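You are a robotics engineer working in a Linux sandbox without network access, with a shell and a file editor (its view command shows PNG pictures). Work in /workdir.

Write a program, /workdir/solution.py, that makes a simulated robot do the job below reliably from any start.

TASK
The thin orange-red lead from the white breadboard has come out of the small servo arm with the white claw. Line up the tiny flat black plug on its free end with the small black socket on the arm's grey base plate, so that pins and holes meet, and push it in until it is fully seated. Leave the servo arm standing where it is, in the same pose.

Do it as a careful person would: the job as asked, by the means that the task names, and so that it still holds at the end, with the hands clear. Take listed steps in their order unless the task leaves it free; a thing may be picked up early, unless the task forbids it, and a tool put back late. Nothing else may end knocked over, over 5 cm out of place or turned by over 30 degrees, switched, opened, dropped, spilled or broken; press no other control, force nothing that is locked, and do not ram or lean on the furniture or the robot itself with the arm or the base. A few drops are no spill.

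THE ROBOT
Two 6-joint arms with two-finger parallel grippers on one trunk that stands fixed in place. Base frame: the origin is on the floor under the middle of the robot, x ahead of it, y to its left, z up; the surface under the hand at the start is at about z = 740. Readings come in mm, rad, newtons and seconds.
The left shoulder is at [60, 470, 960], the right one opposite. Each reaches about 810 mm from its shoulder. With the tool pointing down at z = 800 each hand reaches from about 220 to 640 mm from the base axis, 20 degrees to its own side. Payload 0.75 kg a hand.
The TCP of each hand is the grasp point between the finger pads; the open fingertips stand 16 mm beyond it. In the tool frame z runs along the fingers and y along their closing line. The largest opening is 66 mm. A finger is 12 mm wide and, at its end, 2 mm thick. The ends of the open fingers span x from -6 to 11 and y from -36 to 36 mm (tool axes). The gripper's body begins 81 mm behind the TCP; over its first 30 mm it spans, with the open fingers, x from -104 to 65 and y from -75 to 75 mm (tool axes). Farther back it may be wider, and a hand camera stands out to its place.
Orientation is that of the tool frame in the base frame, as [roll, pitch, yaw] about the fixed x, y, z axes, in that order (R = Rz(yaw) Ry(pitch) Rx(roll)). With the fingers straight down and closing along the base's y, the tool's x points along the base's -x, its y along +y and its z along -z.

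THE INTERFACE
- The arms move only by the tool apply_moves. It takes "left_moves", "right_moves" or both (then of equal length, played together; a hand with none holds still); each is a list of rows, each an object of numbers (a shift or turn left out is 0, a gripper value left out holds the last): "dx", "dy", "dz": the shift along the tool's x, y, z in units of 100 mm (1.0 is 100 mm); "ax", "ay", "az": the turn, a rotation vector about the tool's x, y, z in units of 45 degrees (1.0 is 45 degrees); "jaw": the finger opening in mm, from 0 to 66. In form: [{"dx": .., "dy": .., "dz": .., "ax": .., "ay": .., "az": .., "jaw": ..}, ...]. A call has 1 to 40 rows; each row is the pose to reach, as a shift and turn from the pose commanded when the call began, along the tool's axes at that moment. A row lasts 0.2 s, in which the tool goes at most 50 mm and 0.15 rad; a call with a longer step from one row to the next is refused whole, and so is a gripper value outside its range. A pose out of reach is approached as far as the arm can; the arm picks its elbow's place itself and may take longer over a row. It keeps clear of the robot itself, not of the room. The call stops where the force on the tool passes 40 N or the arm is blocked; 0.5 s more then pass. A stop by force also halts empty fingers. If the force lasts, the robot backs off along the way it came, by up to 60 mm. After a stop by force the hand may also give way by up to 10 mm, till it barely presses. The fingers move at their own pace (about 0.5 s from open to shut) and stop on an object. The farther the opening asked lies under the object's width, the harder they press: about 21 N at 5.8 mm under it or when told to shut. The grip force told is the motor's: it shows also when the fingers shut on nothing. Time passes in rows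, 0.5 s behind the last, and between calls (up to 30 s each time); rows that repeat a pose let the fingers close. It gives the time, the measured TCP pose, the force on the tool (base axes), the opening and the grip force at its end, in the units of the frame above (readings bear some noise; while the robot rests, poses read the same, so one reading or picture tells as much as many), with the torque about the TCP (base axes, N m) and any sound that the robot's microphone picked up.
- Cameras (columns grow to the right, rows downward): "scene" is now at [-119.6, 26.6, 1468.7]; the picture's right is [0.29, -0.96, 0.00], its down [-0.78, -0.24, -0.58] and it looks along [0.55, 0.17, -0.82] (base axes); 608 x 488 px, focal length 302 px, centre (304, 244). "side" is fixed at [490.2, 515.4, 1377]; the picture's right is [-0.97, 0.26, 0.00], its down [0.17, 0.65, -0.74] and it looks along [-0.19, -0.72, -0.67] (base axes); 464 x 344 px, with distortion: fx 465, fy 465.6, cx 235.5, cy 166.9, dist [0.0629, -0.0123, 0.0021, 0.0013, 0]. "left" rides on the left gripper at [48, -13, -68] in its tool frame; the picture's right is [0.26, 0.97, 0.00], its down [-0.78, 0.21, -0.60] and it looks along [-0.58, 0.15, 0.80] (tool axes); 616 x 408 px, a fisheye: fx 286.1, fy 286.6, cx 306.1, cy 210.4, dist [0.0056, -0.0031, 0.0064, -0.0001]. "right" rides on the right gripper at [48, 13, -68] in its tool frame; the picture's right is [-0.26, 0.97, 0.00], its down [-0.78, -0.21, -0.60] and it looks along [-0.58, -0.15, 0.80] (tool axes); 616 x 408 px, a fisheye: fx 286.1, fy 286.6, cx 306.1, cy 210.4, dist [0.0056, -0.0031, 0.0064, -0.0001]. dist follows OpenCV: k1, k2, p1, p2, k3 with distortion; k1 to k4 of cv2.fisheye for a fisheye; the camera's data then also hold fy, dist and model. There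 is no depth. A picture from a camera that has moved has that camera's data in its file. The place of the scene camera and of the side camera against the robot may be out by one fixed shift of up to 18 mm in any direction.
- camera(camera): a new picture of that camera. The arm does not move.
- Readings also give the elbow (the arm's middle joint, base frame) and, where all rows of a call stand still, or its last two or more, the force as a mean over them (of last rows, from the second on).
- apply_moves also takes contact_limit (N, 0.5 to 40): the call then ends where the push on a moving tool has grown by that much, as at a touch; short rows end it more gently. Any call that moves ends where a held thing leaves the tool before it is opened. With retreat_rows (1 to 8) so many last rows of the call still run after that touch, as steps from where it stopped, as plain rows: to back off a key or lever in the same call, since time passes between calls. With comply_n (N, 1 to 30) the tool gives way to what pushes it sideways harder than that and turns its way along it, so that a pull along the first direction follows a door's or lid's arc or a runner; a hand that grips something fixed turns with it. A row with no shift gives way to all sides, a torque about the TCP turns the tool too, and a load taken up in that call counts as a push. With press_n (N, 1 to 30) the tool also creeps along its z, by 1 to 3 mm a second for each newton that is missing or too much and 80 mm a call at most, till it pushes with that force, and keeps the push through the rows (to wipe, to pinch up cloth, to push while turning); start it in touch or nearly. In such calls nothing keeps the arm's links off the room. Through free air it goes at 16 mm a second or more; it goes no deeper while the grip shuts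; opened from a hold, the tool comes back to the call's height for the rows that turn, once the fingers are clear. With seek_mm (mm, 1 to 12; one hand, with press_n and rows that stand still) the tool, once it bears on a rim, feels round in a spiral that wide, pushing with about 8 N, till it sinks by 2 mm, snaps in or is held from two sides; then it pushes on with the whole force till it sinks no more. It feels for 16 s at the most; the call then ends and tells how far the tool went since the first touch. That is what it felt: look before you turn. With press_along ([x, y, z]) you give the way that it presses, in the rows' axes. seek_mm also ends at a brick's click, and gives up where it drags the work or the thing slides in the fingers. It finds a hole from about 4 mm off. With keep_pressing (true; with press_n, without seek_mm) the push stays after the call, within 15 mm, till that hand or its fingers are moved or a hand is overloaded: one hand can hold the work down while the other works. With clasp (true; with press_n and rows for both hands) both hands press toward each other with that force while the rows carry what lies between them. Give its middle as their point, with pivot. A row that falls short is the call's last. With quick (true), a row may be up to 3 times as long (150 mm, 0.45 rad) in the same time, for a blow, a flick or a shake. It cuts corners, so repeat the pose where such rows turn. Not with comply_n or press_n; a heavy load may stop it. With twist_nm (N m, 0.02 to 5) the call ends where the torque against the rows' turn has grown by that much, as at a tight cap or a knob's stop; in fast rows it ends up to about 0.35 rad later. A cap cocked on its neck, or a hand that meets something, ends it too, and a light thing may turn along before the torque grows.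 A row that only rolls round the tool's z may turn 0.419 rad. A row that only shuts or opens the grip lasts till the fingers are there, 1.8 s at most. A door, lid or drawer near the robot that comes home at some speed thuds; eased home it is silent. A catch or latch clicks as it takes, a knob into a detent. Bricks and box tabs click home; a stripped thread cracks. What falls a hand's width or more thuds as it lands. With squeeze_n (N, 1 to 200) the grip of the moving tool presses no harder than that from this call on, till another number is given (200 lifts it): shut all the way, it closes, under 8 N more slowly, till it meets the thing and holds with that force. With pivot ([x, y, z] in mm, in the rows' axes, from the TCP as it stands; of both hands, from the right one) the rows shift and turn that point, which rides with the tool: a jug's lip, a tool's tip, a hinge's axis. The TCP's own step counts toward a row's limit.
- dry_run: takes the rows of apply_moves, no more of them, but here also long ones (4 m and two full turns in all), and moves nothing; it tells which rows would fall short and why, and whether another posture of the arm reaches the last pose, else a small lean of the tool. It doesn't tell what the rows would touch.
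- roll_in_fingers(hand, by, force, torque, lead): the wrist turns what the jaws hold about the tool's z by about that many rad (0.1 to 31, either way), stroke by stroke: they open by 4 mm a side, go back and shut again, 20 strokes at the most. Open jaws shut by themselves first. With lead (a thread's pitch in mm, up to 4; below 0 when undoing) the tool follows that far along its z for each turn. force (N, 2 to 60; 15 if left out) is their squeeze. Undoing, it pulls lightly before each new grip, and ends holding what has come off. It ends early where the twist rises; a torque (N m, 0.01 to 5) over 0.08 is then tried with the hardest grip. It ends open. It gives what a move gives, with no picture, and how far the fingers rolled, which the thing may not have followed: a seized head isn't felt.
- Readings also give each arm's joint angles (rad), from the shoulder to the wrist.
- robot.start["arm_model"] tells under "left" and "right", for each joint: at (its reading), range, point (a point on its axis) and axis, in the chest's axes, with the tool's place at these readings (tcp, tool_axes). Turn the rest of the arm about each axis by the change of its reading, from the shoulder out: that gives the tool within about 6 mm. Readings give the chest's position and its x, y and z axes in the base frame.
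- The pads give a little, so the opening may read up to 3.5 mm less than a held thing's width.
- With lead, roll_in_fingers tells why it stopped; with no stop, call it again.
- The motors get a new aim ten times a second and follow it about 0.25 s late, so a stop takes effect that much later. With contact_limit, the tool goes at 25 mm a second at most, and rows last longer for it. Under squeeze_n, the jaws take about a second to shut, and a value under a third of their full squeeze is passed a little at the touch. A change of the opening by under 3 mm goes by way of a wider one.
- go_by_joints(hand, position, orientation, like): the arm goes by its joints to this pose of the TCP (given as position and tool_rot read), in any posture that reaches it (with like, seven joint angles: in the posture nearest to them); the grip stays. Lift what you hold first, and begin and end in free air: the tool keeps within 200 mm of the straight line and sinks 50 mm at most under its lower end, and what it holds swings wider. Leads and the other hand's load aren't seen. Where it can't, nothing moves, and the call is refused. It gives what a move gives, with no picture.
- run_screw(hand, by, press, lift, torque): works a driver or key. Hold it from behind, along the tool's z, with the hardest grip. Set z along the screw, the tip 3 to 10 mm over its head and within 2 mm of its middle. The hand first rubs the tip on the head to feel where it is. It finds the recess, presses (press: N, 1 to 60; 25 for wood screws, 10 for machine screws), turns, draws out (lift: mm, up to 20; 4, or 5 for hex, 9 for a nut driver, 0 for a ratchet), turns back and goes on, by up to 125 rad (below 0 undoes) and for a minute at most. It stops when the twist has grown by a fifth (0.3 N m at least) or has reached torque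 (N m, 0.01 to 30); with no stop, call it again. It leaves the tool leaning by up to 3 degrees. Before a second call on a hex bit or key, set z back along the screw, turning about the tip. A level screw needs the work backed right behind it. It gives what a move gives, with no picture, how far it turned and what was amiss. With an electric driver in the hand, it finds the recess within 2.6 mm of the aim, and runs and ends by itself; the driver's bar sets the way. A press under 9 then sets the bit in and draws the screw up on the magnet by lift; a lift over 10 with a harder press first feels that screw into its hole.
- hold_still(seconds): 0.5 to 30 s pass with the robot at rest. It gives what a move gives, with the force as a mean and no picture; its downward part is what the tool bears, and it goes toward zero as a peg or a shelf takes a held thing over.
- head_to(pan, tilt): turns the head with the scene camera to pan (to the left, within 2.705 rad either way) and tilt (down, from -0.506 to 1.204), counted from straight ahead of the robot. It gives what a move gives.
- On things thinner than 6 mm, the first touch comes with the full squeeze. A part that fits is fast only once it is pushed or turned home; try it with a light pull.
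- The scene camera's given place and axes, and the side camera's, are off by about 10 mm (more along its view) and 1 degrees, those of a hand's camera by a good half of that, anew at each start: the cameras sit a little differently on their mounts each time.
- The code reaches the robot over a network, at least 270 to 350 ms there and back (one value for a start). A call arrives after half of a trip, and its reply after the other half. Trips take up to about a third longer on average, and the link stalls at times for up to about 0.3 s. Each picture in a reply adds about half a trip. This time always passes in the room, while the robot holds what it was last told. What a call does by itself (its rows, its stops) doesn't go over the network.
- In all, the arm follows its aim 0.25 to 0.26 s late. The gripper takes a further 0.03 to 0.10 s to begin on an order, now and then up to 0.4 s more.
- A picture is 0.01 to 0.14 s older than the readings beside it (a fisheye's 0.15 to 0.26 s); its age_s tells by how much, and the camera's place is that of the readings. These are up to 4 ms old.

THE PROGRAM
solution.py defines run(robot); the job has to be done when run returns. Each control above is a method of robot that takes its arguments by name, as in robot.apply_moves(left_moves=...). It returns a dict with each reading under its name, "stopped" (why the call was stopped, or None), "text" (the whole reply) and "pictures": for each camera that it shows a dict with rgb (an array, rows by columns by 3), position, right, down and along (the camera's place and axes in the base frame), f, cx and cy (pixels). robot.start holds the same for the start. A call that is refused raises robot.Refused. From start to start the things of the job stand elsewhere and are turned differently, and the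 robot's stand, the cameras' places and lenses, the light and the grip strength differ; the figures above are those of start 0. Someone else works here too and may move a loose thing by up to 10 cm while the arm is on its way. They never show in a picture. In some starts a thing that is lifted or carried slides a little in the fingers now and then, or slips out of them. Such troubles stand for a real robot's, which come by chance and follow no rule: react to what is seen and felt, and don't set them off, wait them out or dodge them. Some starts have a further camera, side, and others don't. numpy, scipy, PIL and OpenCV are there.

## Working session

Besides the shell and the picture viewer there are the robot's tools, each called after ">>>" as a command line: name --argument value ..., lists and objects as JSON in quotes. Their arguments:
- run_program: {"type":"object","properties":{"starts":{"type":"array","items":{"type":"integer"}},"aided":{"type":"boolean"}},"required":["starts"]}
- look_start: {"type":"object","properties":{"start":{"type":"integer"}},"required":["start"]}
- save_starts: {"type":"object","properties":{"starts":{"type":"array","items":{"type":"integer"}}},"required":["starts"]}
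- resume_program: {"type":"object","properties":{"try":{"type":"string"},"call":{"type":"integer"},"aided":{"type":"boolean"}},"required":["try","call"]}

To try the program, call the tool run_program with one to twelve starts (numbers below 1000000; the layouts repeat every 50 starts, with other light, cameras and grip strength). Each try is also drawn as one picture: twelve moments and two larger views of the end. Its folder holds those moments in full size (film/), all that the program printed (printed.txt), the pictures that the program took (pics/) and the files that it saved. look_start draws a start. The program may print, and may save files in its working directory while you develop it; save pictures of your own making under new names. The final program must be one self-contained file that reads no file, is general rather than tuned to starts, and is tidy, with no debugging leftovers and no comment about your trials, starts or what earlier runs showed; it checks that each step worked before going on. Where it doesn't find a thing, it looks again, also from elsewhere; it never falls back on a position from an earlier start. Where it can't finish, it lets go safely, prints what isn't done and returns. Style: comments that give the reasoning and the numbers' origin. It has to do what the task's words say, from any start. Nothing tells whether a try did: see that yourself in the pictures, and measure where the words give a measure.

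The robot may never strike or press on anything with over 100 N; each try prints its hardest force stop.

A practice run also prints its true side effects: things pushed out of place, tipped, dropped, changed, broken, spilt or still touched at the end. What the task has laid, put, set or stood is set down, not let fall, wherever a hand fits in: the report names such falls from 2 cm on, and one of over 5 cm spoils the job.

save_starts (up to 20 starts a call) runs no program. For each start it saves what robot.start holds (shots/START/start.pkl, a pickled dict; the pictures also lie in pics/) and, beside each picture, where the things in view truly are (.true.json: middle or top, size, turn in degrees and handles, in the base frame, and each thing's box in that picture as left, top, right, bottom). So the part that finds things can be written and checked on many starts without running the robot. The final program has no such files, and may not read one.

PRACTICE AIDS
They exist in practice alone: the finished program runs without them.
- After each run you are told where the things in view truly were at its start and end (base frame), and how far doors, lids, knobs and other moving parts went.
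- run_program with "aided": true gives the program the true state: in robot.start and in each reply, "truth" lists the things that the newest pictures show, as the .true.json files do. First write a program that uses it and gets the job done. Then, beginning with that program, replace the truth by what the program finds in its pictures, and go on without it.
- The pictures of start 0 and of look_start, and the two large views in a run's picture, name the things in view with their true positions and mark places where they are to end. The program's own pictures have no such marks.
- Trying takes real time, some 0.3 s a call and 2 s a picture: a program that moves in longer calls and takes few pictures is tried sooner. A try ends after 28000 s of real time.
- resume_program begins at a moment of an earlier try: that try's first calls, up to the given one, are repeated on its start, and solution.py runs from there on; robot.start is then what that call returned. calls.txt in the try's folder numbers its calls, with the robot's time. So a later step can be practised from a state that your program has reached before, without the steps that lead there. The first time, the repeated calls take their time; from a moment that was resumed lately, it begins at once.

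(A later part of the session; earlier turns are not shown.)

```bash
cd /workdir/dev; cat src/90_job.py dbg.py y4.py
```

```text
# ---------------------------------------------------------------- the job

HOVER = 10.0  # above the seat; the lead's arch then still passes under the boom


class Job(Planner):
    def __init__(self, link):
        super().__init__(link)
        self.expected = None  # where the plug was left
        self.put_down = None  # the tool pose at which the shut hand can let go

    def attempt(self):
        """One go at the job, from wherever the plug lies; tells whether it ended seated."""
        plug, lead = self.find_plug(self.expected)
        self.at_rest, self.expected = self.at_rest or (plug, lead), plug[:3, 3]
        grip = self.plan_grip(plug, lead, self.arms)
        if grip.cost > 2.5:
            drag = self.plan_drag(lead, grip.cost)
            if np.isinf(min(drag.cost, grip.cost)):
                raise Failed("neither hand can get at the plug or its lead")
            if drag.cost < grip.cost:
                self.drag(drag)
                return False
        held = self.pick(grip, plug)
        for _ in range(3):
            held = self.carry(grip, held)
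            if self.insert(grip, self.sight_socket(grip.arm, held) @ SEAT, held):
                self.let_go(grip.arm)
                return self.display_lit(grip.arm)
        raise Failed("the plug does not go into the socket")

    def stand_off(self, arm, tool, opening):
        self.park(self.other(arm))
        self.travel(arm, tool @ STAND_OFF, opening)
        arm.creep(tool @ STAND_OFF)

    def close_on(self, arm, tool):
        for back in (12, 5, 2, 0, 0):
            arm.creep(tool @ pose([0, 0, -back]))
        self.put_down = tool
        arm.grip(0, 5)

    def drag(self, drag):
        """Draws the lead along the bench; the plug trails and stands up again by itself."""
        self.stand_off(drag.arm, drag.start, 16)
        drag.arm.creep(drag.start @ pose([0, 0, -30]))
        self.close_on(drag.arm, drag.start)
        self.put_down, self.expected = drag.end, drag.spot
        self.let_go(drag.arm)

    def pick(self, grip, plug):
        """Takes the plug, looking at it again on the way in; gives its pose in the hand."""
        arm, approach, sights = grip.arm, inv(plug) @ grip.tool, []
        self.stand_off(arm, grip.tool, grip.opening)
        x = np.zeros(6)
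        for back in (35, 20, 12):
            view = arm.look()
            in_camera, outline = inv(view.frame) @ plug, plug_outline(view)
            sights.append((view, lambda x, seen=in_camera: seen @ from_twist(x), outline))
            x[:3] += best_slide(view, in_camera @ from_twist(x), outline, 12) @ in_camera[:3, :3]
            x, _, share = fit_outlines(sights, np.repeat([3, 0.04], 3), (5, 4, 3, 2, 2), x)
            (DBG if back == 12 else DBG2)('approach', x[:3], np.degrees(x[3:]), share)
            if share < 0.5:
                raise Failed("the plug is not where it was seen")
            arm.creep(plug @ from_twist(x) @ approach @ pose([0, 0, -back]))
        self.close_on(arm, plug @ from_twist(x) @ approach)
        arm.follow(arm.sweep(arm.tool, self.put_down @ pose([0, 0, -20])))
        return self.sight_held(grip, grip.held)

    def sight_held(self, grip, held):
        """The plug's pose in the hand, seen against the bright bench."""
        arm = grip.arm
        # The pads give by about a millimetre.
        if abs(arm.opening - (grip.width - 1)) > 1.4:
            raise Failed(f"the fingers are {arm.opening} mm apart, not on the plug as planned")
        view = arm.look()
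        sight = (view, lambda x: inv(arm.mount) @ pose(held[:3, 3]) @ from_twist(x) @ pose(axes=held[:3, :3]), plug_outline(view))
        # Between the pads it can slide and pivot, and turn askew if held edgewise.
        spread = [1.5, 0.3, 1.5, 0.04, 0.12, 0.04] if grip.width == EDGEWISE else [1.5, 0.2, 1.5, 0.02, 0.08, 0.02]
        starts = [[x, 0, z, 0, angle, 0] for x, z, angle in itertools.product((0, -3, 3), (0, -3, 3), (0, -0.3, 0.3))]
        fits = [fit_outlines([sight], spread, (6, 4, 3, 2, 2), start) for start in starts]
        x, _, share = max(fits, key=lambda fit: fit[2] - 0.02 * length(fit[0] / spread))
        DBG('held', arm.opening, x[:3], np.degrees(x[3:]), share)
        if share < 0.4:
            raise Failed("the plug does not show between the fingers")
        return arm.mount @ sight[1](x)

    def low_route(self, arm, goal):
        """A way for a hand that holds the plug or the lead: low, without stretching the lead
        and without winding it round the servo arm."""
        ends, anchor = apply(np.array([arm.tool, goal]), FINGERTIP), self.controller[:3, 3]

        def bearing(points):
            return np.angle(((points - self.rig[:3, 3]) @ [1, 1j, 0]) / ((anchor - self.rig[:3, 3]) @ [1, 1j, 0]))

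        def allowed(tips):
            return ((tips[:, 2] > ends[:, 2].min() - 2) & (tips[:, 2] < max(ends[:, 2].max() + 2, TABLE + 40))
                    & (length(tips - anchor) < max(length(ends - anchor).max() + 5, SLACK_RANGE + 40))
                    & ((np.cos(bearing(tips) - bearing(ends).mean()) > -0.95) | (abs(bearing(ends[1])) > 2))
                    & (box_distance(apply(inv(self.rig), tips), FOOT) > min(12, box_distance(apply(inv(self.rig), ends), FOOT).min() - 1)))
        return self.route(arm, goal, arm.opening, allowed)

    def carry(self, grip, held):
        """Brings the plug over the socket; gives its pose in the hand."""
        arm = grip.arm
        tool = self.above_socket(grip, held)
        path = self.low_route(arm, tool)
        # The plug may have slid by then, so look again where it last has a bright ground.
        in_rig = inv(self.rig) @ path
        eyes = apply(in_rig, arm.mount[:3, 3])
        bright = np.flatnonzero(np.isinf(hits(eyes, unit(apply(in_rig, held[:3, 3]) - eyes), RIG, 12.0)))
        if len(bright):
            arm.follow(path[:bright[-1] + 1])
            held = self.sight_held(grip, held)
            tool = self.above_socket(grip, held)
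            path = self.low_route(arm, tool)
        arm.follow(path)
        arm.creep(tool)
        return held

    def above_socket(self, grip, held):
        """The tool pose that holds the plug over the socket, as upright as there is room for."""
        angles = np.radians(np.arange(-12, 13, 3))
        tools = self.rig @ SEAT @ inv(tilted(held, angles))
        cost = self.effort(grip.arm, tools, grip.width, 2.0) + (angles / 0.05) ** 2
        if np.isinf(cost.min()):
            raise Failed("held like this, the plug cannot be brought to the socket")
        return shifted(tools[np.argmin(cost)], self.rig[:3, :3] @ [-6, 0, HOVER])

    def sight_socket(self, arm, held):
        """The servo arm's pose as this hand sees it from here, which cancels the arm's errors."""
        view = arm.look()
        view.free[grown(view.silhouette(arm.tool @ held, [PLUG]), 6)] = 0
        pivot = SEAT[:3, 3]
        in_camera = inv(view.frame) @ self.rig @ pose(pivot)
        sight = (view, lambda x: in_camera @ from_twist(x) @ pose(-pivot), rig_outline(view))
        fits = [fit_outlines([sight], np.repeat([1.0, 0.005], 3), (7, 5, 3, 2, 2), np.r_[offset, 0, 0, 0])
                for offset in np.vstack([np.zeros(3), 3 * sphere(8)])]
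        x, _, share = max(fits, key=lambda fit: fit[2] - 0.01 * length(fit[0][:3]))
        DBG('socket', x[:3], np.degrees(x[3:]), share)
        if share < 0.3:
            raise Failed("the socket is not where it was seen")
        return view.frame @ sight[1](x)

    def insert(self, grip, seat, held):
        """Lowers the plug into the socket and pushes it home; tells whether it snapped in.

        It goes in within about 2 mm and 4 degrees, so a miss is followed by rocking it and
        by setting it down a little aside.
        """
        arm = grip.arm
        across = (seat @ inv(held))[:3, 1]
        along = unit(np.cross(across, [0, 0, 1]))
        angles = np.radians([0, 3, -3, 6, -6, 9, -9, 12, -12])
        able = np.isfinite(self.effort(arm, np.array([seat @ inv(tilted(held, a)) for a in angles]), grip.width, 1.0))
        first = angles[np.argmax(able)]
        steps = [([0, 0, z], first, 0) for z in (HOVER, 6, 4)]
        for aside in (0 * along, 2.5 * along, -2.5 * along):
            steps += [(aside + [0, 0, z], first, 0) for z in (3, 2, 1, 0, -0.7)]
            steps += [(aside + [0, 0, -1], angle, 2) for angle in np.radians([0, 5, 10, 15, 7, 0, -5, -10, -15, -7, 0])]
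        for n, (shift, angle, push) in enumerate(steps):
            tool = shifted(seat @ inv(tilted(held, angle)), shift)
            if np.isfinite(self.effort(arm, tool[None], grip.width, 1.0)[0]):
                arm.creep(tool, push=(0, 0, -push))
                DBG2('ins', n, tw(inv(seat) @ arm.tool @ held), arm.reading('ft_force'))
            if self.link.snapped:
                DBG('snapped at step', n)
                for push in (4, 0.5):
                    arm.creep(arm.tool, push=(0, 0, -push))
                return self.link.snapped
        arm.creep(shifted(arm.tool, [0, 0, HOVER]))
        return False

    def let_go(self, arm):
        """Sets down what the hand holds, unless it is plugged in, and draws the fingers off it."""
        if self.put_down is not None and not self.link.snapped:
            arm.follow(arm.sweep(arm.tool, shifted(arm.tool, [0, 0, 5])))
            arm.follow(self.low_route(arm, shifted(self.put_down, [0, 0, 5])))
            for _ in range(2):
                arm.creep(self.put_down)
        self.put_down = None
        arm.grip(min(arm.opening + (6 if self.link.snapped else 10), 66), 5)
        arm.follow(arm.tool @ pose(np.outer([0.05, 0.1, 0.2, 0.3, 0.45, 0.6, 0.8, 1], STAND_OFF[:3, 3])))

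    def display_lit(self, arm):
        view = self.view_of(arm, apply(self.rig, RIG[1].mean(axis=0)), (200, 250, 300))
        return self.link.snapped


# ---- development only
import pickle, time, sys, traceback
np.set_printoptions(precision=2,suppress=True,linewidth=200)
def tw(T):
    t=to_twist(T); return np.r_[t[:3],np.degrees(t[3:])]
_Link=Link
class Link(_Link):
    def __init__(self,robot):
        _Link.__init__(self,robot); self.log=[]; self.moves=[]; self.truth={}; self.n=0; self.note(robot.start); globals()['LINK']=self
    def note(self,o):
        for t in o.get('truth',[]): self.truth[t['name']]=t
    def call(self,name,**k):
        o=_Link.call(self,name,**k); self.note(o); self.n+=1
        extra=[l for l in o['text'].split('\n') if not l.startswith(('left_','right_','chest','head','t:','left joints allow','right joints allow'))]
        if extra: print('  [%d]'%self.n,extra)
        return o
    def picture(self,camera):
        o=self.robot.camera(camera=camera); self.note(o); self.n+=1
        f=sys._getframe(1); tag=f.f_code.co_name if f.f_code.co_name!='look' else f.f_back.f_code.co_name
        self.log.append(dict(cam=camera,tag=tag,n=self.n,pic=o['pictures'][camera],state={k:v for k,v in self.state.items() if k not in('pictures','arm_model','truth')},truth=dict(self.truth)))
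        a=f.f_locals.get('self')
        if isinstance(a,Arm): self.log[-1].update(mount=a.mount.copy(),error=a.error.copy())
        return View(o["pictures"][camera])
_play=Arm.play
def _logged(self,commands,*a,**k):
    c0,q0=self.command,self.joints
    _play(self,commands,*a,**k); self.link.moves.append(dict(hand=self.hand,n=self.link.n,t=self.link.state['t'],c0=c0,q0=q0,c=np.array(commands),q=self.joints,F=self.reading('ft_force'),w=self.opening,tag=sys._getframe(1).f_code.co_name))
Arm.play=_logged
def dump():
    pickle.dump(LINK.log,open('log.pkl','wb')); pickle.dump(LINK.moves,open('moves.pkl','wb'))
def rigtruth():
    r=LINK.truth['servo claw rig']; return pose(r['centre'][:2]+[740],about(Z,np.radians(r['yaw'])))
def pt():
    if 'servo lead rig plug' not in LINK.truth: return ''
    p=LINK.truth['servo lead rig plug']; return f"TRUE {p['centre']} inrig {apply(inv(rigtruth()),p['centre']).round(1)} yaw {p['yaw']} tilt {p['tilt']}"
def store(B,name,**k):
    L=B.link; L.call('hold_still',seconds=0.5)
    d={a:b for a,b in B.__dict__.items() if a not in('link','arms','recent','sightings')}
    pickle.dump(dict(bench=d,arms=[{a:b for a,b in A.__dict__.items() if a!='link'} for A in B.arms],sight=[[B.arms.index(s[0])]+s[1:] for s in B.sightings],truth=L.truth,k=k,start={a:L.robot.start[a] for a in('arm_model','chest position')}),open(name,'wb')); print('stored',name,L.n)
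def restore(robot,path,cls):
    st=pickle.load(open('/workdir/runs/'+path,'rb')); robot.start.update(st['start']); L=Link(robot); L.truth={**st['truth'],**L.truth}; B=cls(L); B.__dict__.update(st['bench'])
    for A,d in zip(B.arms,st['arms']): A.__dict__.update(d)
    B.sightings=[[B.arms[s[0]]]+s[1:] for s in st['sight']]
    return B,st['k']
def pp(T): return f"{T[:3,3].round(1)} yaw {np.degrees(np.arctan2(-T[0,1],T[1,1])):.0f} tilt {np.degrees(np.arccos(np.clip(abs(T[2,2]),0,1))):.0f}"
def DBG(*a): print(*[np.round(x,2) if isinstance(x,float) else np.round(x,1) if isinstance(x,np.ndarray) else x for x in a])
def DBG2(*a): print(LINK.n,*a,file=open('detail.txt','a'))
def wrap(cls,name,f):
    old=getattr(cls,name)
    def new(self,*a,**k):
        r=old(self,*a,**k); f(self,r,*a); return r
    setattr(cls,name,new)
def desc(g): return 'none' if g.arm is None else f"{g.cost:.1f} {g.arm.hand} w{g.width:.0f} lean {np.degrees(np.arcsin(-g.tool[2,0])):.0f} open {g.opening:.0f}"
wrap(Job,'plan_grip',lambda s,r,plug,lead,*a:print('[%d]'%LINK.n,pp(plug),len(lead),'grip',desc(r)))
wrap(Job,'drag',lambda s,r,d:DBG('dragged',float(d.cost),d.arm.hand,d.spot,tw(d.end@inv(d.start))[5].round()))
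wrap(Job,'sight_held',lambda s,r,g,h:DBG2('held',pp(g.arm.tool@r),pt()))
wrap(Job,'sight_socket',lambda s,r,a,h:DBG2('hover',pp(inv(r)@a.tool@h),pt()))
def run(robot):
    L=Link(robot); B=Job(L)
    try:
        B.survey(); store(B,'s.pkl')
        for k in range(3):
            if B.attempt(): print('DONE'); break
        for a in B.arms: B.park(a)
    except Failed as f: print('FAILED',f,[x.name for x in traceback.extract_tb(f.__traceback__)])
    finally: dump()
```

```bash
cd /workdir/dev; cat src/10_geom.py src/20_view.py src/30_rig.py
```

```text
import collections
import copy
import functools
import itertools
import re

import cv2
import numpy as np
from scipy.ndimage import gaussian_filter1d, map_coordinates
from scipy.optimize import least_squares
from scipy.spatial.transform import Rotation

TABLE = 740.0
HANDS = ("left", "right")
X, Y, Z = range(3)


class Failed(Exception):
    """A step did not work; the message says what was seen or felt."""


# ---------------------------------------------------------------- poses
# Poses are 4 x 4 matrices in mm, or stacks of them. A "twist" is a shift and a rotation
# vector. A box is its low and its high corner.

inv = np.linalg.inv


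def pose(at=(0, 0, 0), axes=np.eye(3)):
    at = np.asarray(at, float)
    out = np.zeros(np.broadcast_shapes(at.shape[:-1], axes.shape[:-2]) + (4, 4))
    out[..., :3, :3], out[..., :3, 3], out[..., 3, 3] = axes, at, 1
    return out


def about(axis, angle):
    a, b = (axis + 1) % 3, (axis + 2) % 3
    out = np.zeros(np.shape(angle) + (3, 3))
    out[..., axis, axis] = 1
    out[..., a, a] = out[..., b, b] = np.cos(angle)
    out[..., b, a], out[..., a, b] = np.sin(angle), -np.sin(angle)
    return out


def from_twist(twist):
    twist = np.asarray(twist, float)
    return pose(twist[..., :3], Rotation.from_rotvec(twist[..., 3:6]).as_matrix())


def to_twist(frame):
    return np.concatenate([frame[..., :3, 3], Rotation.from_matrix(frame[..., :3, :3]).as_rotvec()], axis=-1)


def apply(frame, points):
    points = np.asarray(points, float)
    origin = frame[..., :3, 3] if points.ndim == 1 else frame[..., None, :3, 3]
    return points @ np.swapaxes(frame[..., :3, :3], -1, -2) + origin


def shifted(frame, by):
    return pose(by) @ frame


def length(v):
    return np.linalg.norm(v, axis=-1)


def unit(v):
    return v / (length(v)[..., None] + 1e-12)


def combinations(*values):
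    """Every combination of the values, as one flat array for each of them."""
    return [a.ravel() for a in np.meshgrid(*values, indexing="ij")]


def pointing_down(heading, lean=0.0):
    """Tool axes: fingers down, tipped by lean toward heading, where the hand's camera looks."""
    return about(Z, heading) @ about(Y, np.pi - lean)


def boxes(*rows):
    return np.array(rows, float).reshape(-1, 2, 3)


def box_skin(box, spacing):
    """Points on the faces of a box."""
    grid = np.stack(combinations(*[np.linspace(a, b, int((b - a) / spacing) + 2) for a, b in box.T]), axis=1)
    return grid[((grid == box[0]) | (grid == box[1])).any(axis=1)]


def box_distance(points, solids, most=60.0):
    """Distance from each point to the nearest box, below zero inside one, and capped at most."""
    out = np.full(points.shape[:-1], most)
    near = ((points > solids.min(axis=(0, 1)) - most) & (points < solids.max(axis=(0, 1)) + most)).all(axis=-1)
    close, best = np.ascontiguousarray(points[near].T, np.float32), out[near]
    for low, high in solids.astype(np.float32)[..., None]:
        gap = np.maximum(low - close, close - high)
        best = np.minimum(best, np.sqrt((np.maximum(gap, 0) ** 2).sum(axis=0)) + np.minimum(gap.max(axis=0), 0))
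    out[near] = best
    return out


def hits(origin, rays, solids, grow=0.0):
    """Distance along each ray to the first box; inf for a miss."""
    rays, origin = np.where(np.abs(rays) < 1e-9, 1e-9, rays)[:, None], origin[..., None, :]
    a, b = (solids[:, 0] - grow - origin) / rays, (solids[:, 1] + grow - origin) / rays
    enter, leave = np.minimum(a, b).max(axis=2), np.maximum(a, b).min(axis=2)
    return np.where((enter < leave) & (leave > 0), enter, np.inf).min(axis=1)


# ---------------------------------------------------------------- pictures

class View:
    """One picture with its lens; frame is the camera's pose in the base frame."""

    def __init__(self, picture):
        self.rgb = np.asarray(picture["rgb"], np.float32)
        self.grey = self.rgb.mean(axis=2)
        self.focal = np.array([picture["f"], picture.get("fy", picture["f"])])
        self.centre = np.array([picture["cx"], picture["cy"]])
        self.fisheye = picture.get("model") == "fisheye"
        self.dist = np.asarray(picture.get("dist", np.zeros(4)), float)
        axes = np.stack([picture[k] for k in ("right", "down", "along")], axis=1)
        self.frame = pose(picture["position"], Rotation.from_matrix(axes).as_matrix())
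        rows, cols = np.indices(self.grey.shape)
        self.free = np.ones(self.grey.shape, np.uint8)
        if self.fisheye:
            # The image circle ends 314 px from the centre.
            self.free[np.hypot(cols - self.centre[0], rows - self.centre[1]) > 305] = 0
        # The bench is the bright thing that fills most of each picture.
        lit = self.grey >= np.percentile(self.grey[self.free > 0], 60)
        self.bench = np.median(self.rgb[lit], axis=0)

    def orange(self):
        """0 to 1: how surely a pixel shows something thin and orange, whatever the colour cast."""
        red, green, blue = np.moveaxis(cv2.GaussianBlur(self.rgb, (0, 0), 0.7) / self.bench, 2, 0)
        warmth = (red - 0.4 * green - 0.6 * blue) / (red + 0.15)
        ridge = cv2.morphologyEx(np.maximum(warmth, 0), cv2.MORPH_TOPHAT, np.ones((15, 15)))
        return np.clip((ridge - 0.06) / 0.2, 0, 1) * self.free

    def black(self):
        """0 to 1: how surely a pixel shows something small and black; shadows are paler."""
        around = cv2.morphologyEx(cv2.blur(self.grey, (3, 3)), cv2.MORPH_CLOSE, np.ones((51, 51)))
        dark = np.clip((0.65 - self.grey / (around + 1)) / 0.25, 0, 1)
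        return dark * (1 - self.orange) * self.free

    def _stretch(self, angle):
        return np.polyval(np.r_[self.dist[3::-1], 1.0], angle * angle)

    def pixels(self, points):
        """Pixels of points given in the camera's axes."""
        xy = points[..., :2]
        if self.fisheye:
            r = np.linalg.norm(xy, axis=-1) + 1e-9
            angle = np.arctan2(r, points[..., 2])
            scale = angle * self._stretch(np.minimum(angle, 1.3)) / r
        else:
            scale = 1 / np.maximum(points[..., 2], 1.0)
        return xy * scale[..., None] * self.focal + self.centre

    def rays(self, pixels):
        """Unit rays, in the camera's axes."""
        xy = (np.asarray(pixels, float) - self.centre) / self.focal
        if not self.fisheye:
            return unit(np.concatenate([xy, np.ones_like(xy[..., :1])], axis=-1))
        bent = angle = np.linalg.norm(xy, axis=-1, keepdims=True) + 1e-9
        for _ in range(4):
            angle = bent / self._stretch(np.minimum(angle, 1.3))
        return np.concatenate([xy / bent * np.sin(angle), np.cos(angle)], axis=-1)

    def project(self, points):
        return self.pixels(apply(inv(self.frame), points))

    def on_level(self, pixels, z):
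        rays = self.rays(pixels) @ self.frame[:3, :3].T
        reach = (z - self.frame[2, 3]) / np.minimum(rays[..., 2:], -1e-3)
        return self.frame[:3, 3] + reach * rays

    def silhouette(self, frame, solids):
        mask = np.zeros(self.grey.shape, np.uint8)
        for box in solids:
            corners = self.project(apply(frame, list(itertools.product(*box.T))))
            cv2.fillConvexPoly(mask, cv2.convexHull(np.round(8 * corners).astype(np.int32)), 1, shift=3)
        return mask > 0

    def sees(self, pixels):
        return sample(self.free, pixels, order=0, mode="constant") > 0

    def edges(self, pixels, normals, reach):
        """Offset along each normal to the best dark-to-bright step, and its slope."""
        steps = np.arange(-reach - 2, reach + 2.01, 0.5)
        line = pixels[:, None] + steps[None, :, None] * normals[:, None]
        side = (normals[:, ::-1] * [1, -1])[:, None]
        profile = sum(sample(self.grey, line + k * side) for k in (-0.7, 0, 0.7)) / 3
        slope = 2 * gaussian_filter1d(profile, 1.6, axis=1, order=1, mode="nearest")
        near = np.exp(-0.5 * (steps / (1.2 * reach)) ** 2)
        best = np.argmax((slope * near)[:, 4:-4], axis=1) + 4
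        left, top, right = (slope[np.arange(len(pixels)), best + k] for k in (-1, 0, 1))
        vertex = 0.5 * (left - right) / np.minimum(left - 2 * top + right, -1e-6)
        return steps[best] + 0.5 * np.clip(vertex, -1.5, 1.5), top


def sample(image, pixels, order=1, mode="nearest"):
    return map_coordinates(image, [pixels[..., 1], pixels[..., 0]], order=order, mode=mode)


def grown(mask, by):
    return cv2.dilate(mask.astype(np.uint8), cv2.getStructuringElement(cv2.MORPH_ELLIPSE, (2 * by + 1,) * 2)) > 0


def box_outline(box, eye, spacing):
    """Points on the outline of a box seen from eye, and directions that run round it."""
    points, tangents = [], []
    facing = np.array([eye < box[0], eye > box[1]])
    for a in range(3):
        b, c = (a + 1) % 3, (a + 2) % 3
        count = max(int((box[1, a] - box[0, a]) / spacing), 1)
        for i, j in itertools.product((0, 1), repeat=2):
            if facing[i, b] == facing[j, c]:
                continue
            edge = np.empty((count, 3))
            edge[:, a] = np.linspace(box[0, a], box[1, a], count + 2)[1:-1]
            edge[:, b], edge[:, c] = box[i, b], box[j, c]
            along = np.eye(3)[a]
            along *= np.sign(np.cross(edge[0] - eye, along) @ (edge[0] - box.mean(axis=0)))
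            points.append(edge)
            tangents.append(np.tile(along, (count, 1)))
    return np.vstack(points), np.vstack(tangents)


def outline_pixels(view, in_camera, points, tangents):
    """Pixels of outline points and their outward normals."""
    pixels = view.pixels(apply(in_camera, points))
    along = unit(view.pixels(apply(in_camera, points + 0.1 * tangents)) - pixels)
    return pixels, along[:, ::-1] * [-1, 1]


def best_slide(view, in_camera, outline, reach=9):
    """The shift across the line of sight that lays most of a small outline on edges.

    Searching all shifts at once keeps the edge of a shadow from catching one side of it.
    """
    points, tangents = outline(in_camera)
    if not len(points):
        return np.zeros(3)
    pixels, normals = outline_pixels(view, in_camera, points, tangents)
    slides = np.stack(combinations(*[np.arange(-reach, reach + 1.0)] * 2), axis=1)
    outer, inner = (sample(view.grey, pixels + slides[:, None] + side * normals) + 5 for side in (1.5, -1.5))
    slide = slides[np.argmax(np.clip(np.log(outer / inner), 0, 0.4).mean(axis=1))]
    middle = in_camera[:3, 3]
    return view.rays(view.pixels(middle) + slide) * length(middle) - middle


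def fit_outlines(sights, spread, reaches, start=None):
    """Finds the parameters that lay dark outlines on the edges in the pictures.

    A sight is (view, place, outline): place(parameters) gives the thing's pose in the
    camera and outline(that pose) its outline. spread is each parameter's prior deviation
    from zero, and reaches are the search widths in px, round by round. Returns the
    parameters, their covariance and the share of the outline that lies on an edge.
    """
    spread = np.asarray(spread, float)
    x = np.zeros(len(spread)) if start is None else np.array(start, float)
    for reach in reaches:
        normal, pull, on_edge = np.diag(spread ** -2.0), -x / spread ** 2, [np.zeros(1)]
        noise = max(0.4, reach / 5)
        for view, place, outline in sights:
            points, tangents = outline(place(x))
            if not len(points):
                continue
            pixels, normals = outline_pixels(view, place(x), points, tangents)
            offset, slope = view.edges(pixels, normals, reach)
            moved = np.stack([apply(place(x + step), points) for step in 1e-4 * np.eye(len(x))])
            jacobian = ((view.pixels(moved) - pixels) * normals).sum(axis=2).T / 1e-4
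            # Grain gives slopes of up to 4 grey levels a pixel; outliers fade out.
            weight = np.clip((slope - 4) / 10, 0, 1) / (1 + (offset / (2 * noise)) ** 2) ** 2
            normal += jacobian.T @ (jacobian * weight[:, None]) / noise ** 2
            pull += jacobian.T @ (weight * offset) / noise ** 2
            on_edge.append((slope > 6) & (np.abs(offset) < 1.0))
        x = x + np.linalg.solve(normal, pull)
    return x, np.linalg.inv(normal), np.concatenate(on_edge).mean()


# ---------------------------------------------------------------- the fingers
# Triangulated from hand pictures at several openings, in tool axes, for the finger on
# the +y side with the jaws shut. Its inner face leans back by 6 degrees.

FINGER_EDGES = [([5.9, -0.1, 16.0], [0.3, -0.1, 16.0], 8),
                ([-2.76, 0.24, 12.73], [-25.64, 6.61, -50.0], 16),
                ([15.45, 17.73, -20.0], [8.58, 3.14, 14.0], 12)]
FINGER_BLADE = np.array([[8.2, 0, 16], [-1.6, 0, 16], [8.2, 2.3, 16], [-1.6, 2.3, 16],
                         [-32.3, 8.5, -68], [-32.3, 30, -68], [19.7, 5.8, -42], [19.7, 27, -42]])
FINGER_ROOT = np.array([[x, y, z] for y in (6.0, 34.0) for x, z in
                        ((19, -40), (26, -44), (30, -50), (31, -58), (24, -75), (-32, -75))])
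FINGERTIP = np.array([3.3, 0.0, 16.0])


def nominal_mount(hand):
    """The hand camera in the tool frame, as the robot's description gives it."""
    side = 1 if hand == "right" else -1
    along, right = np.array([-0.577, -0.153 * side, 0.802]), np.array([-0.256 * side, 0.967, 0])
    axes = np.stack([right, np.cross(along, right), along], axis=1)
    return pose([47.6, 12.6 * side, -67.7], Rotation.from_matrix(axes).as_matrix())


def finger_outline(opening):
    points, tangents = [], []
    for side, (a, b, count) in itertools.product((-1, 1), FINGER_EDGES):
        points.append((np.linspace(a, b, count) + [0, opening / 2, 0]) * [1, side, 1])
        tangents.append(np.tile(unit(np.subtract(b, a)) * [side, 1, side], (count, 1)))
    return np.vstack(points), np.vstack(tangents)


def finger_mask(view, mount, opening):
    mask = np.zeros(view.grey.shape, np.uint8)
    for side, part in itertools.product((-1, 1), (FINGER_BLADE, FINGER_ROOT)):
        corners = apply(inv(mount), (part + [0, opening / 2, 0]) * [1, side, 1])
        for trio in itertools.combinations(corners, 3):
            rim = np.vstack([np.linspace(trio[k - 1], trio[k], 8) for k in range(3)])
            cv2.fillPoly(mask, [np.round(8 * view.pixels(rim)).astype(np.int32)], 1, shift=3)
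    return mask


def fit_mount(hand, shots):
    """The camera's true place in the tool frame from (view, opening) pairs, and the fit's share."""
    nominal = nominal_mount(hand)
    shifts = np.array(list(itertools.product(range(-10, 11, 2), range(-10, 11, 2),
                                             range(-24, 25, 4))), float)
    score = np.zeros(len(shifts))
    sights = []
    for view, opening in shots:
        outline = finger_outline(opening)
        _, normals = outline_pixels(view, inv(nominal), *outline)
        pixels = view.pixels(apply(inv(nominal), outline[0]) - shifts[:, None])
        bright = (view.grey > 0.45 * np.percentile(view.grey, 85)).astype(np.float32)
        bright = cv2.GaussianBlur(bright, (0, 0), 3)
        score += (sample(bright, pixels + 5 * normals) - sample(bright, pixels - 5 * normals)).mean(axis=1)
        sights.append((view, lambda x: inv(nominal @ from_twist(x)), lambda _, o=outline: o))
    x, _, share = fit_outlines(sights, [4, 4, 8, 0.007, 0.007, 0.007], (12, 8, 5, 3, 2, 2),
                               np.r_[shifts[np.argmax(score)], 0, 0, 0])
    return nominal @ from_twist(x), share


# ---------------------------------------------------------------- the servo arm
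# Its dark parts as boxes (low corner, high corner), triangulated from hand pictures and
# scaled to its 120 x 110 mm plate. Origin: on the bench under the turntable's axis;
# x points to the claw.

RIG = boxes(
    [-57.9, 12.2, 9.2, -46.3, 29.7, 15.7],     # socket
    [-37.8, -52.7, 9.2, 37.5, -32.5, 16.6],    # display
    [-29.7, -9.8, 9.2, 10.1, 9.6, 45.3],       # base servo
    [-37.0, -9.0, 35.5, 17.2, 9.0, 38.0],      # its flange
    [-15.9, -22.3, 53.0, 15.6, 16.6, 54.6],    # turntable
    [-9.7, -20.2, 56.2, 9.7, 15.6, 95.2],      # shoulder servo
    [-12.8, -22.3, 53.2, 12.5, -20.7, 103.2],  # its bracket
    [-10.7, 23.2, 75.0, 36.1, 24.8, 96.1],     # boom: two cheeks, front and servo
    [-10.8, -24.8, 75.0, 34.6, -23.2, 96.0],
    [34.0, -38.7, 74.0, 35.8, 24.7, 97.1],
    [35.8, -29.8, 75.7, 71.9, 9.7, 95.1],
    [-36.5, -7.7, 9.2, 17.3, 7.7, 35.1],       # from here on rough hulls of posts, knob, wrist
    [-8.6, -20.2, 95.6, 8.6, 8.6, 102.3],
    [-6.7, -36.5, 79.3, 6.7, -25.0, 92.7],
    [35.5, -36.5, 77.4, 64.3, 17.3, 93.7],
    [72.0, -21.1, 63.0, 120.0, 21.1, 91.8])
RIG_SHARP = 11
TOWER = np.vstack([RIG[2:], boxes([120, -34, 78, 172, 34, 98])])  # with the white claw
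FOOT = np.vstack([RIG[:2], boxes([-60, -55, 0, 60, 55, 9])])      # with the plate


def rig_outline(view):
    def outline(in_camera):
        eye = inv(in_camera)[:3, 3]
        parts = [box_outline(box, eye, 3.0 if k else 1.0) for k, box in enumerate(RIG[:RIG_SHARP])]
        points, tangents = (np.vstack(part) for part in zip(*parts))
        pixels, normals = outline_pixels(view, in_camera, points, tangents)
        keep = view.sees(pixels - 2 * normals)
        for out in (1.0, 3.5):
            # An edge counts only where something bright lies behind it.
            beside = pixels + out * normals
            keep &= view.sees(beside)
            keep &= np.isinf(hits(eye, view.rays(beside) @ in_camera[:3, :3], RIG))
        return points[keep], tangents[keep]
    return outline


def match_shape(view, solids, guess, reach, turns):
    """Slides and turns a dark thing on the bench till its silhouette fits; gives (score, pose).

    The score is the dark share of the silhouette less that of a rim round it.
    """
    dark = np.clip((0.55 - view.grey / view.bench.mean()) / 0.2, 0, 1).astype(np.float32)
    dark[view.free == 0] = 0.4
    middle = solids.mean(axis=(0, 1))
    centre = apply(guess, middle)
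    scale = view.focal[0] / length(centre - view.frame[:3, 3])
    span = int(reach * scale) + 1
    dark = np.pad(dark, span, constant_values=0.4)
    best = (-1.0, guess)
    for angle in turns:
        turned = guess @ pose(middle, about(Z, angle)) @ pose(-middle)
        inside = view.silhouette(turned, solids)
        rim = grown(inside, int(10 * scale) + 1) & ~inside
        if not rim.any():
            continue
        x, y, w, h = cv2.boundingRect((rim | inside).astype(np.uint8))
        inside, rim = inside[y:y + h, x:x + w], rim[y:y + h, x:x + w]
        template = (inside / inside.sum() - rim / rim.sum()).astype(np.float32)
        scores = cv2.matchTemplate(dark[y:y + h + 2 * span, x:x + w + 2 * span], template, cv2.TM_CCORR)
        _, score, _, at = cv2.minMaxLoc(scores)
        if score > best[0]:
            best = (score, shifted(turned, view.on_level(view.project(centre) + at - span, centre[2]) - centre))
    return best
```

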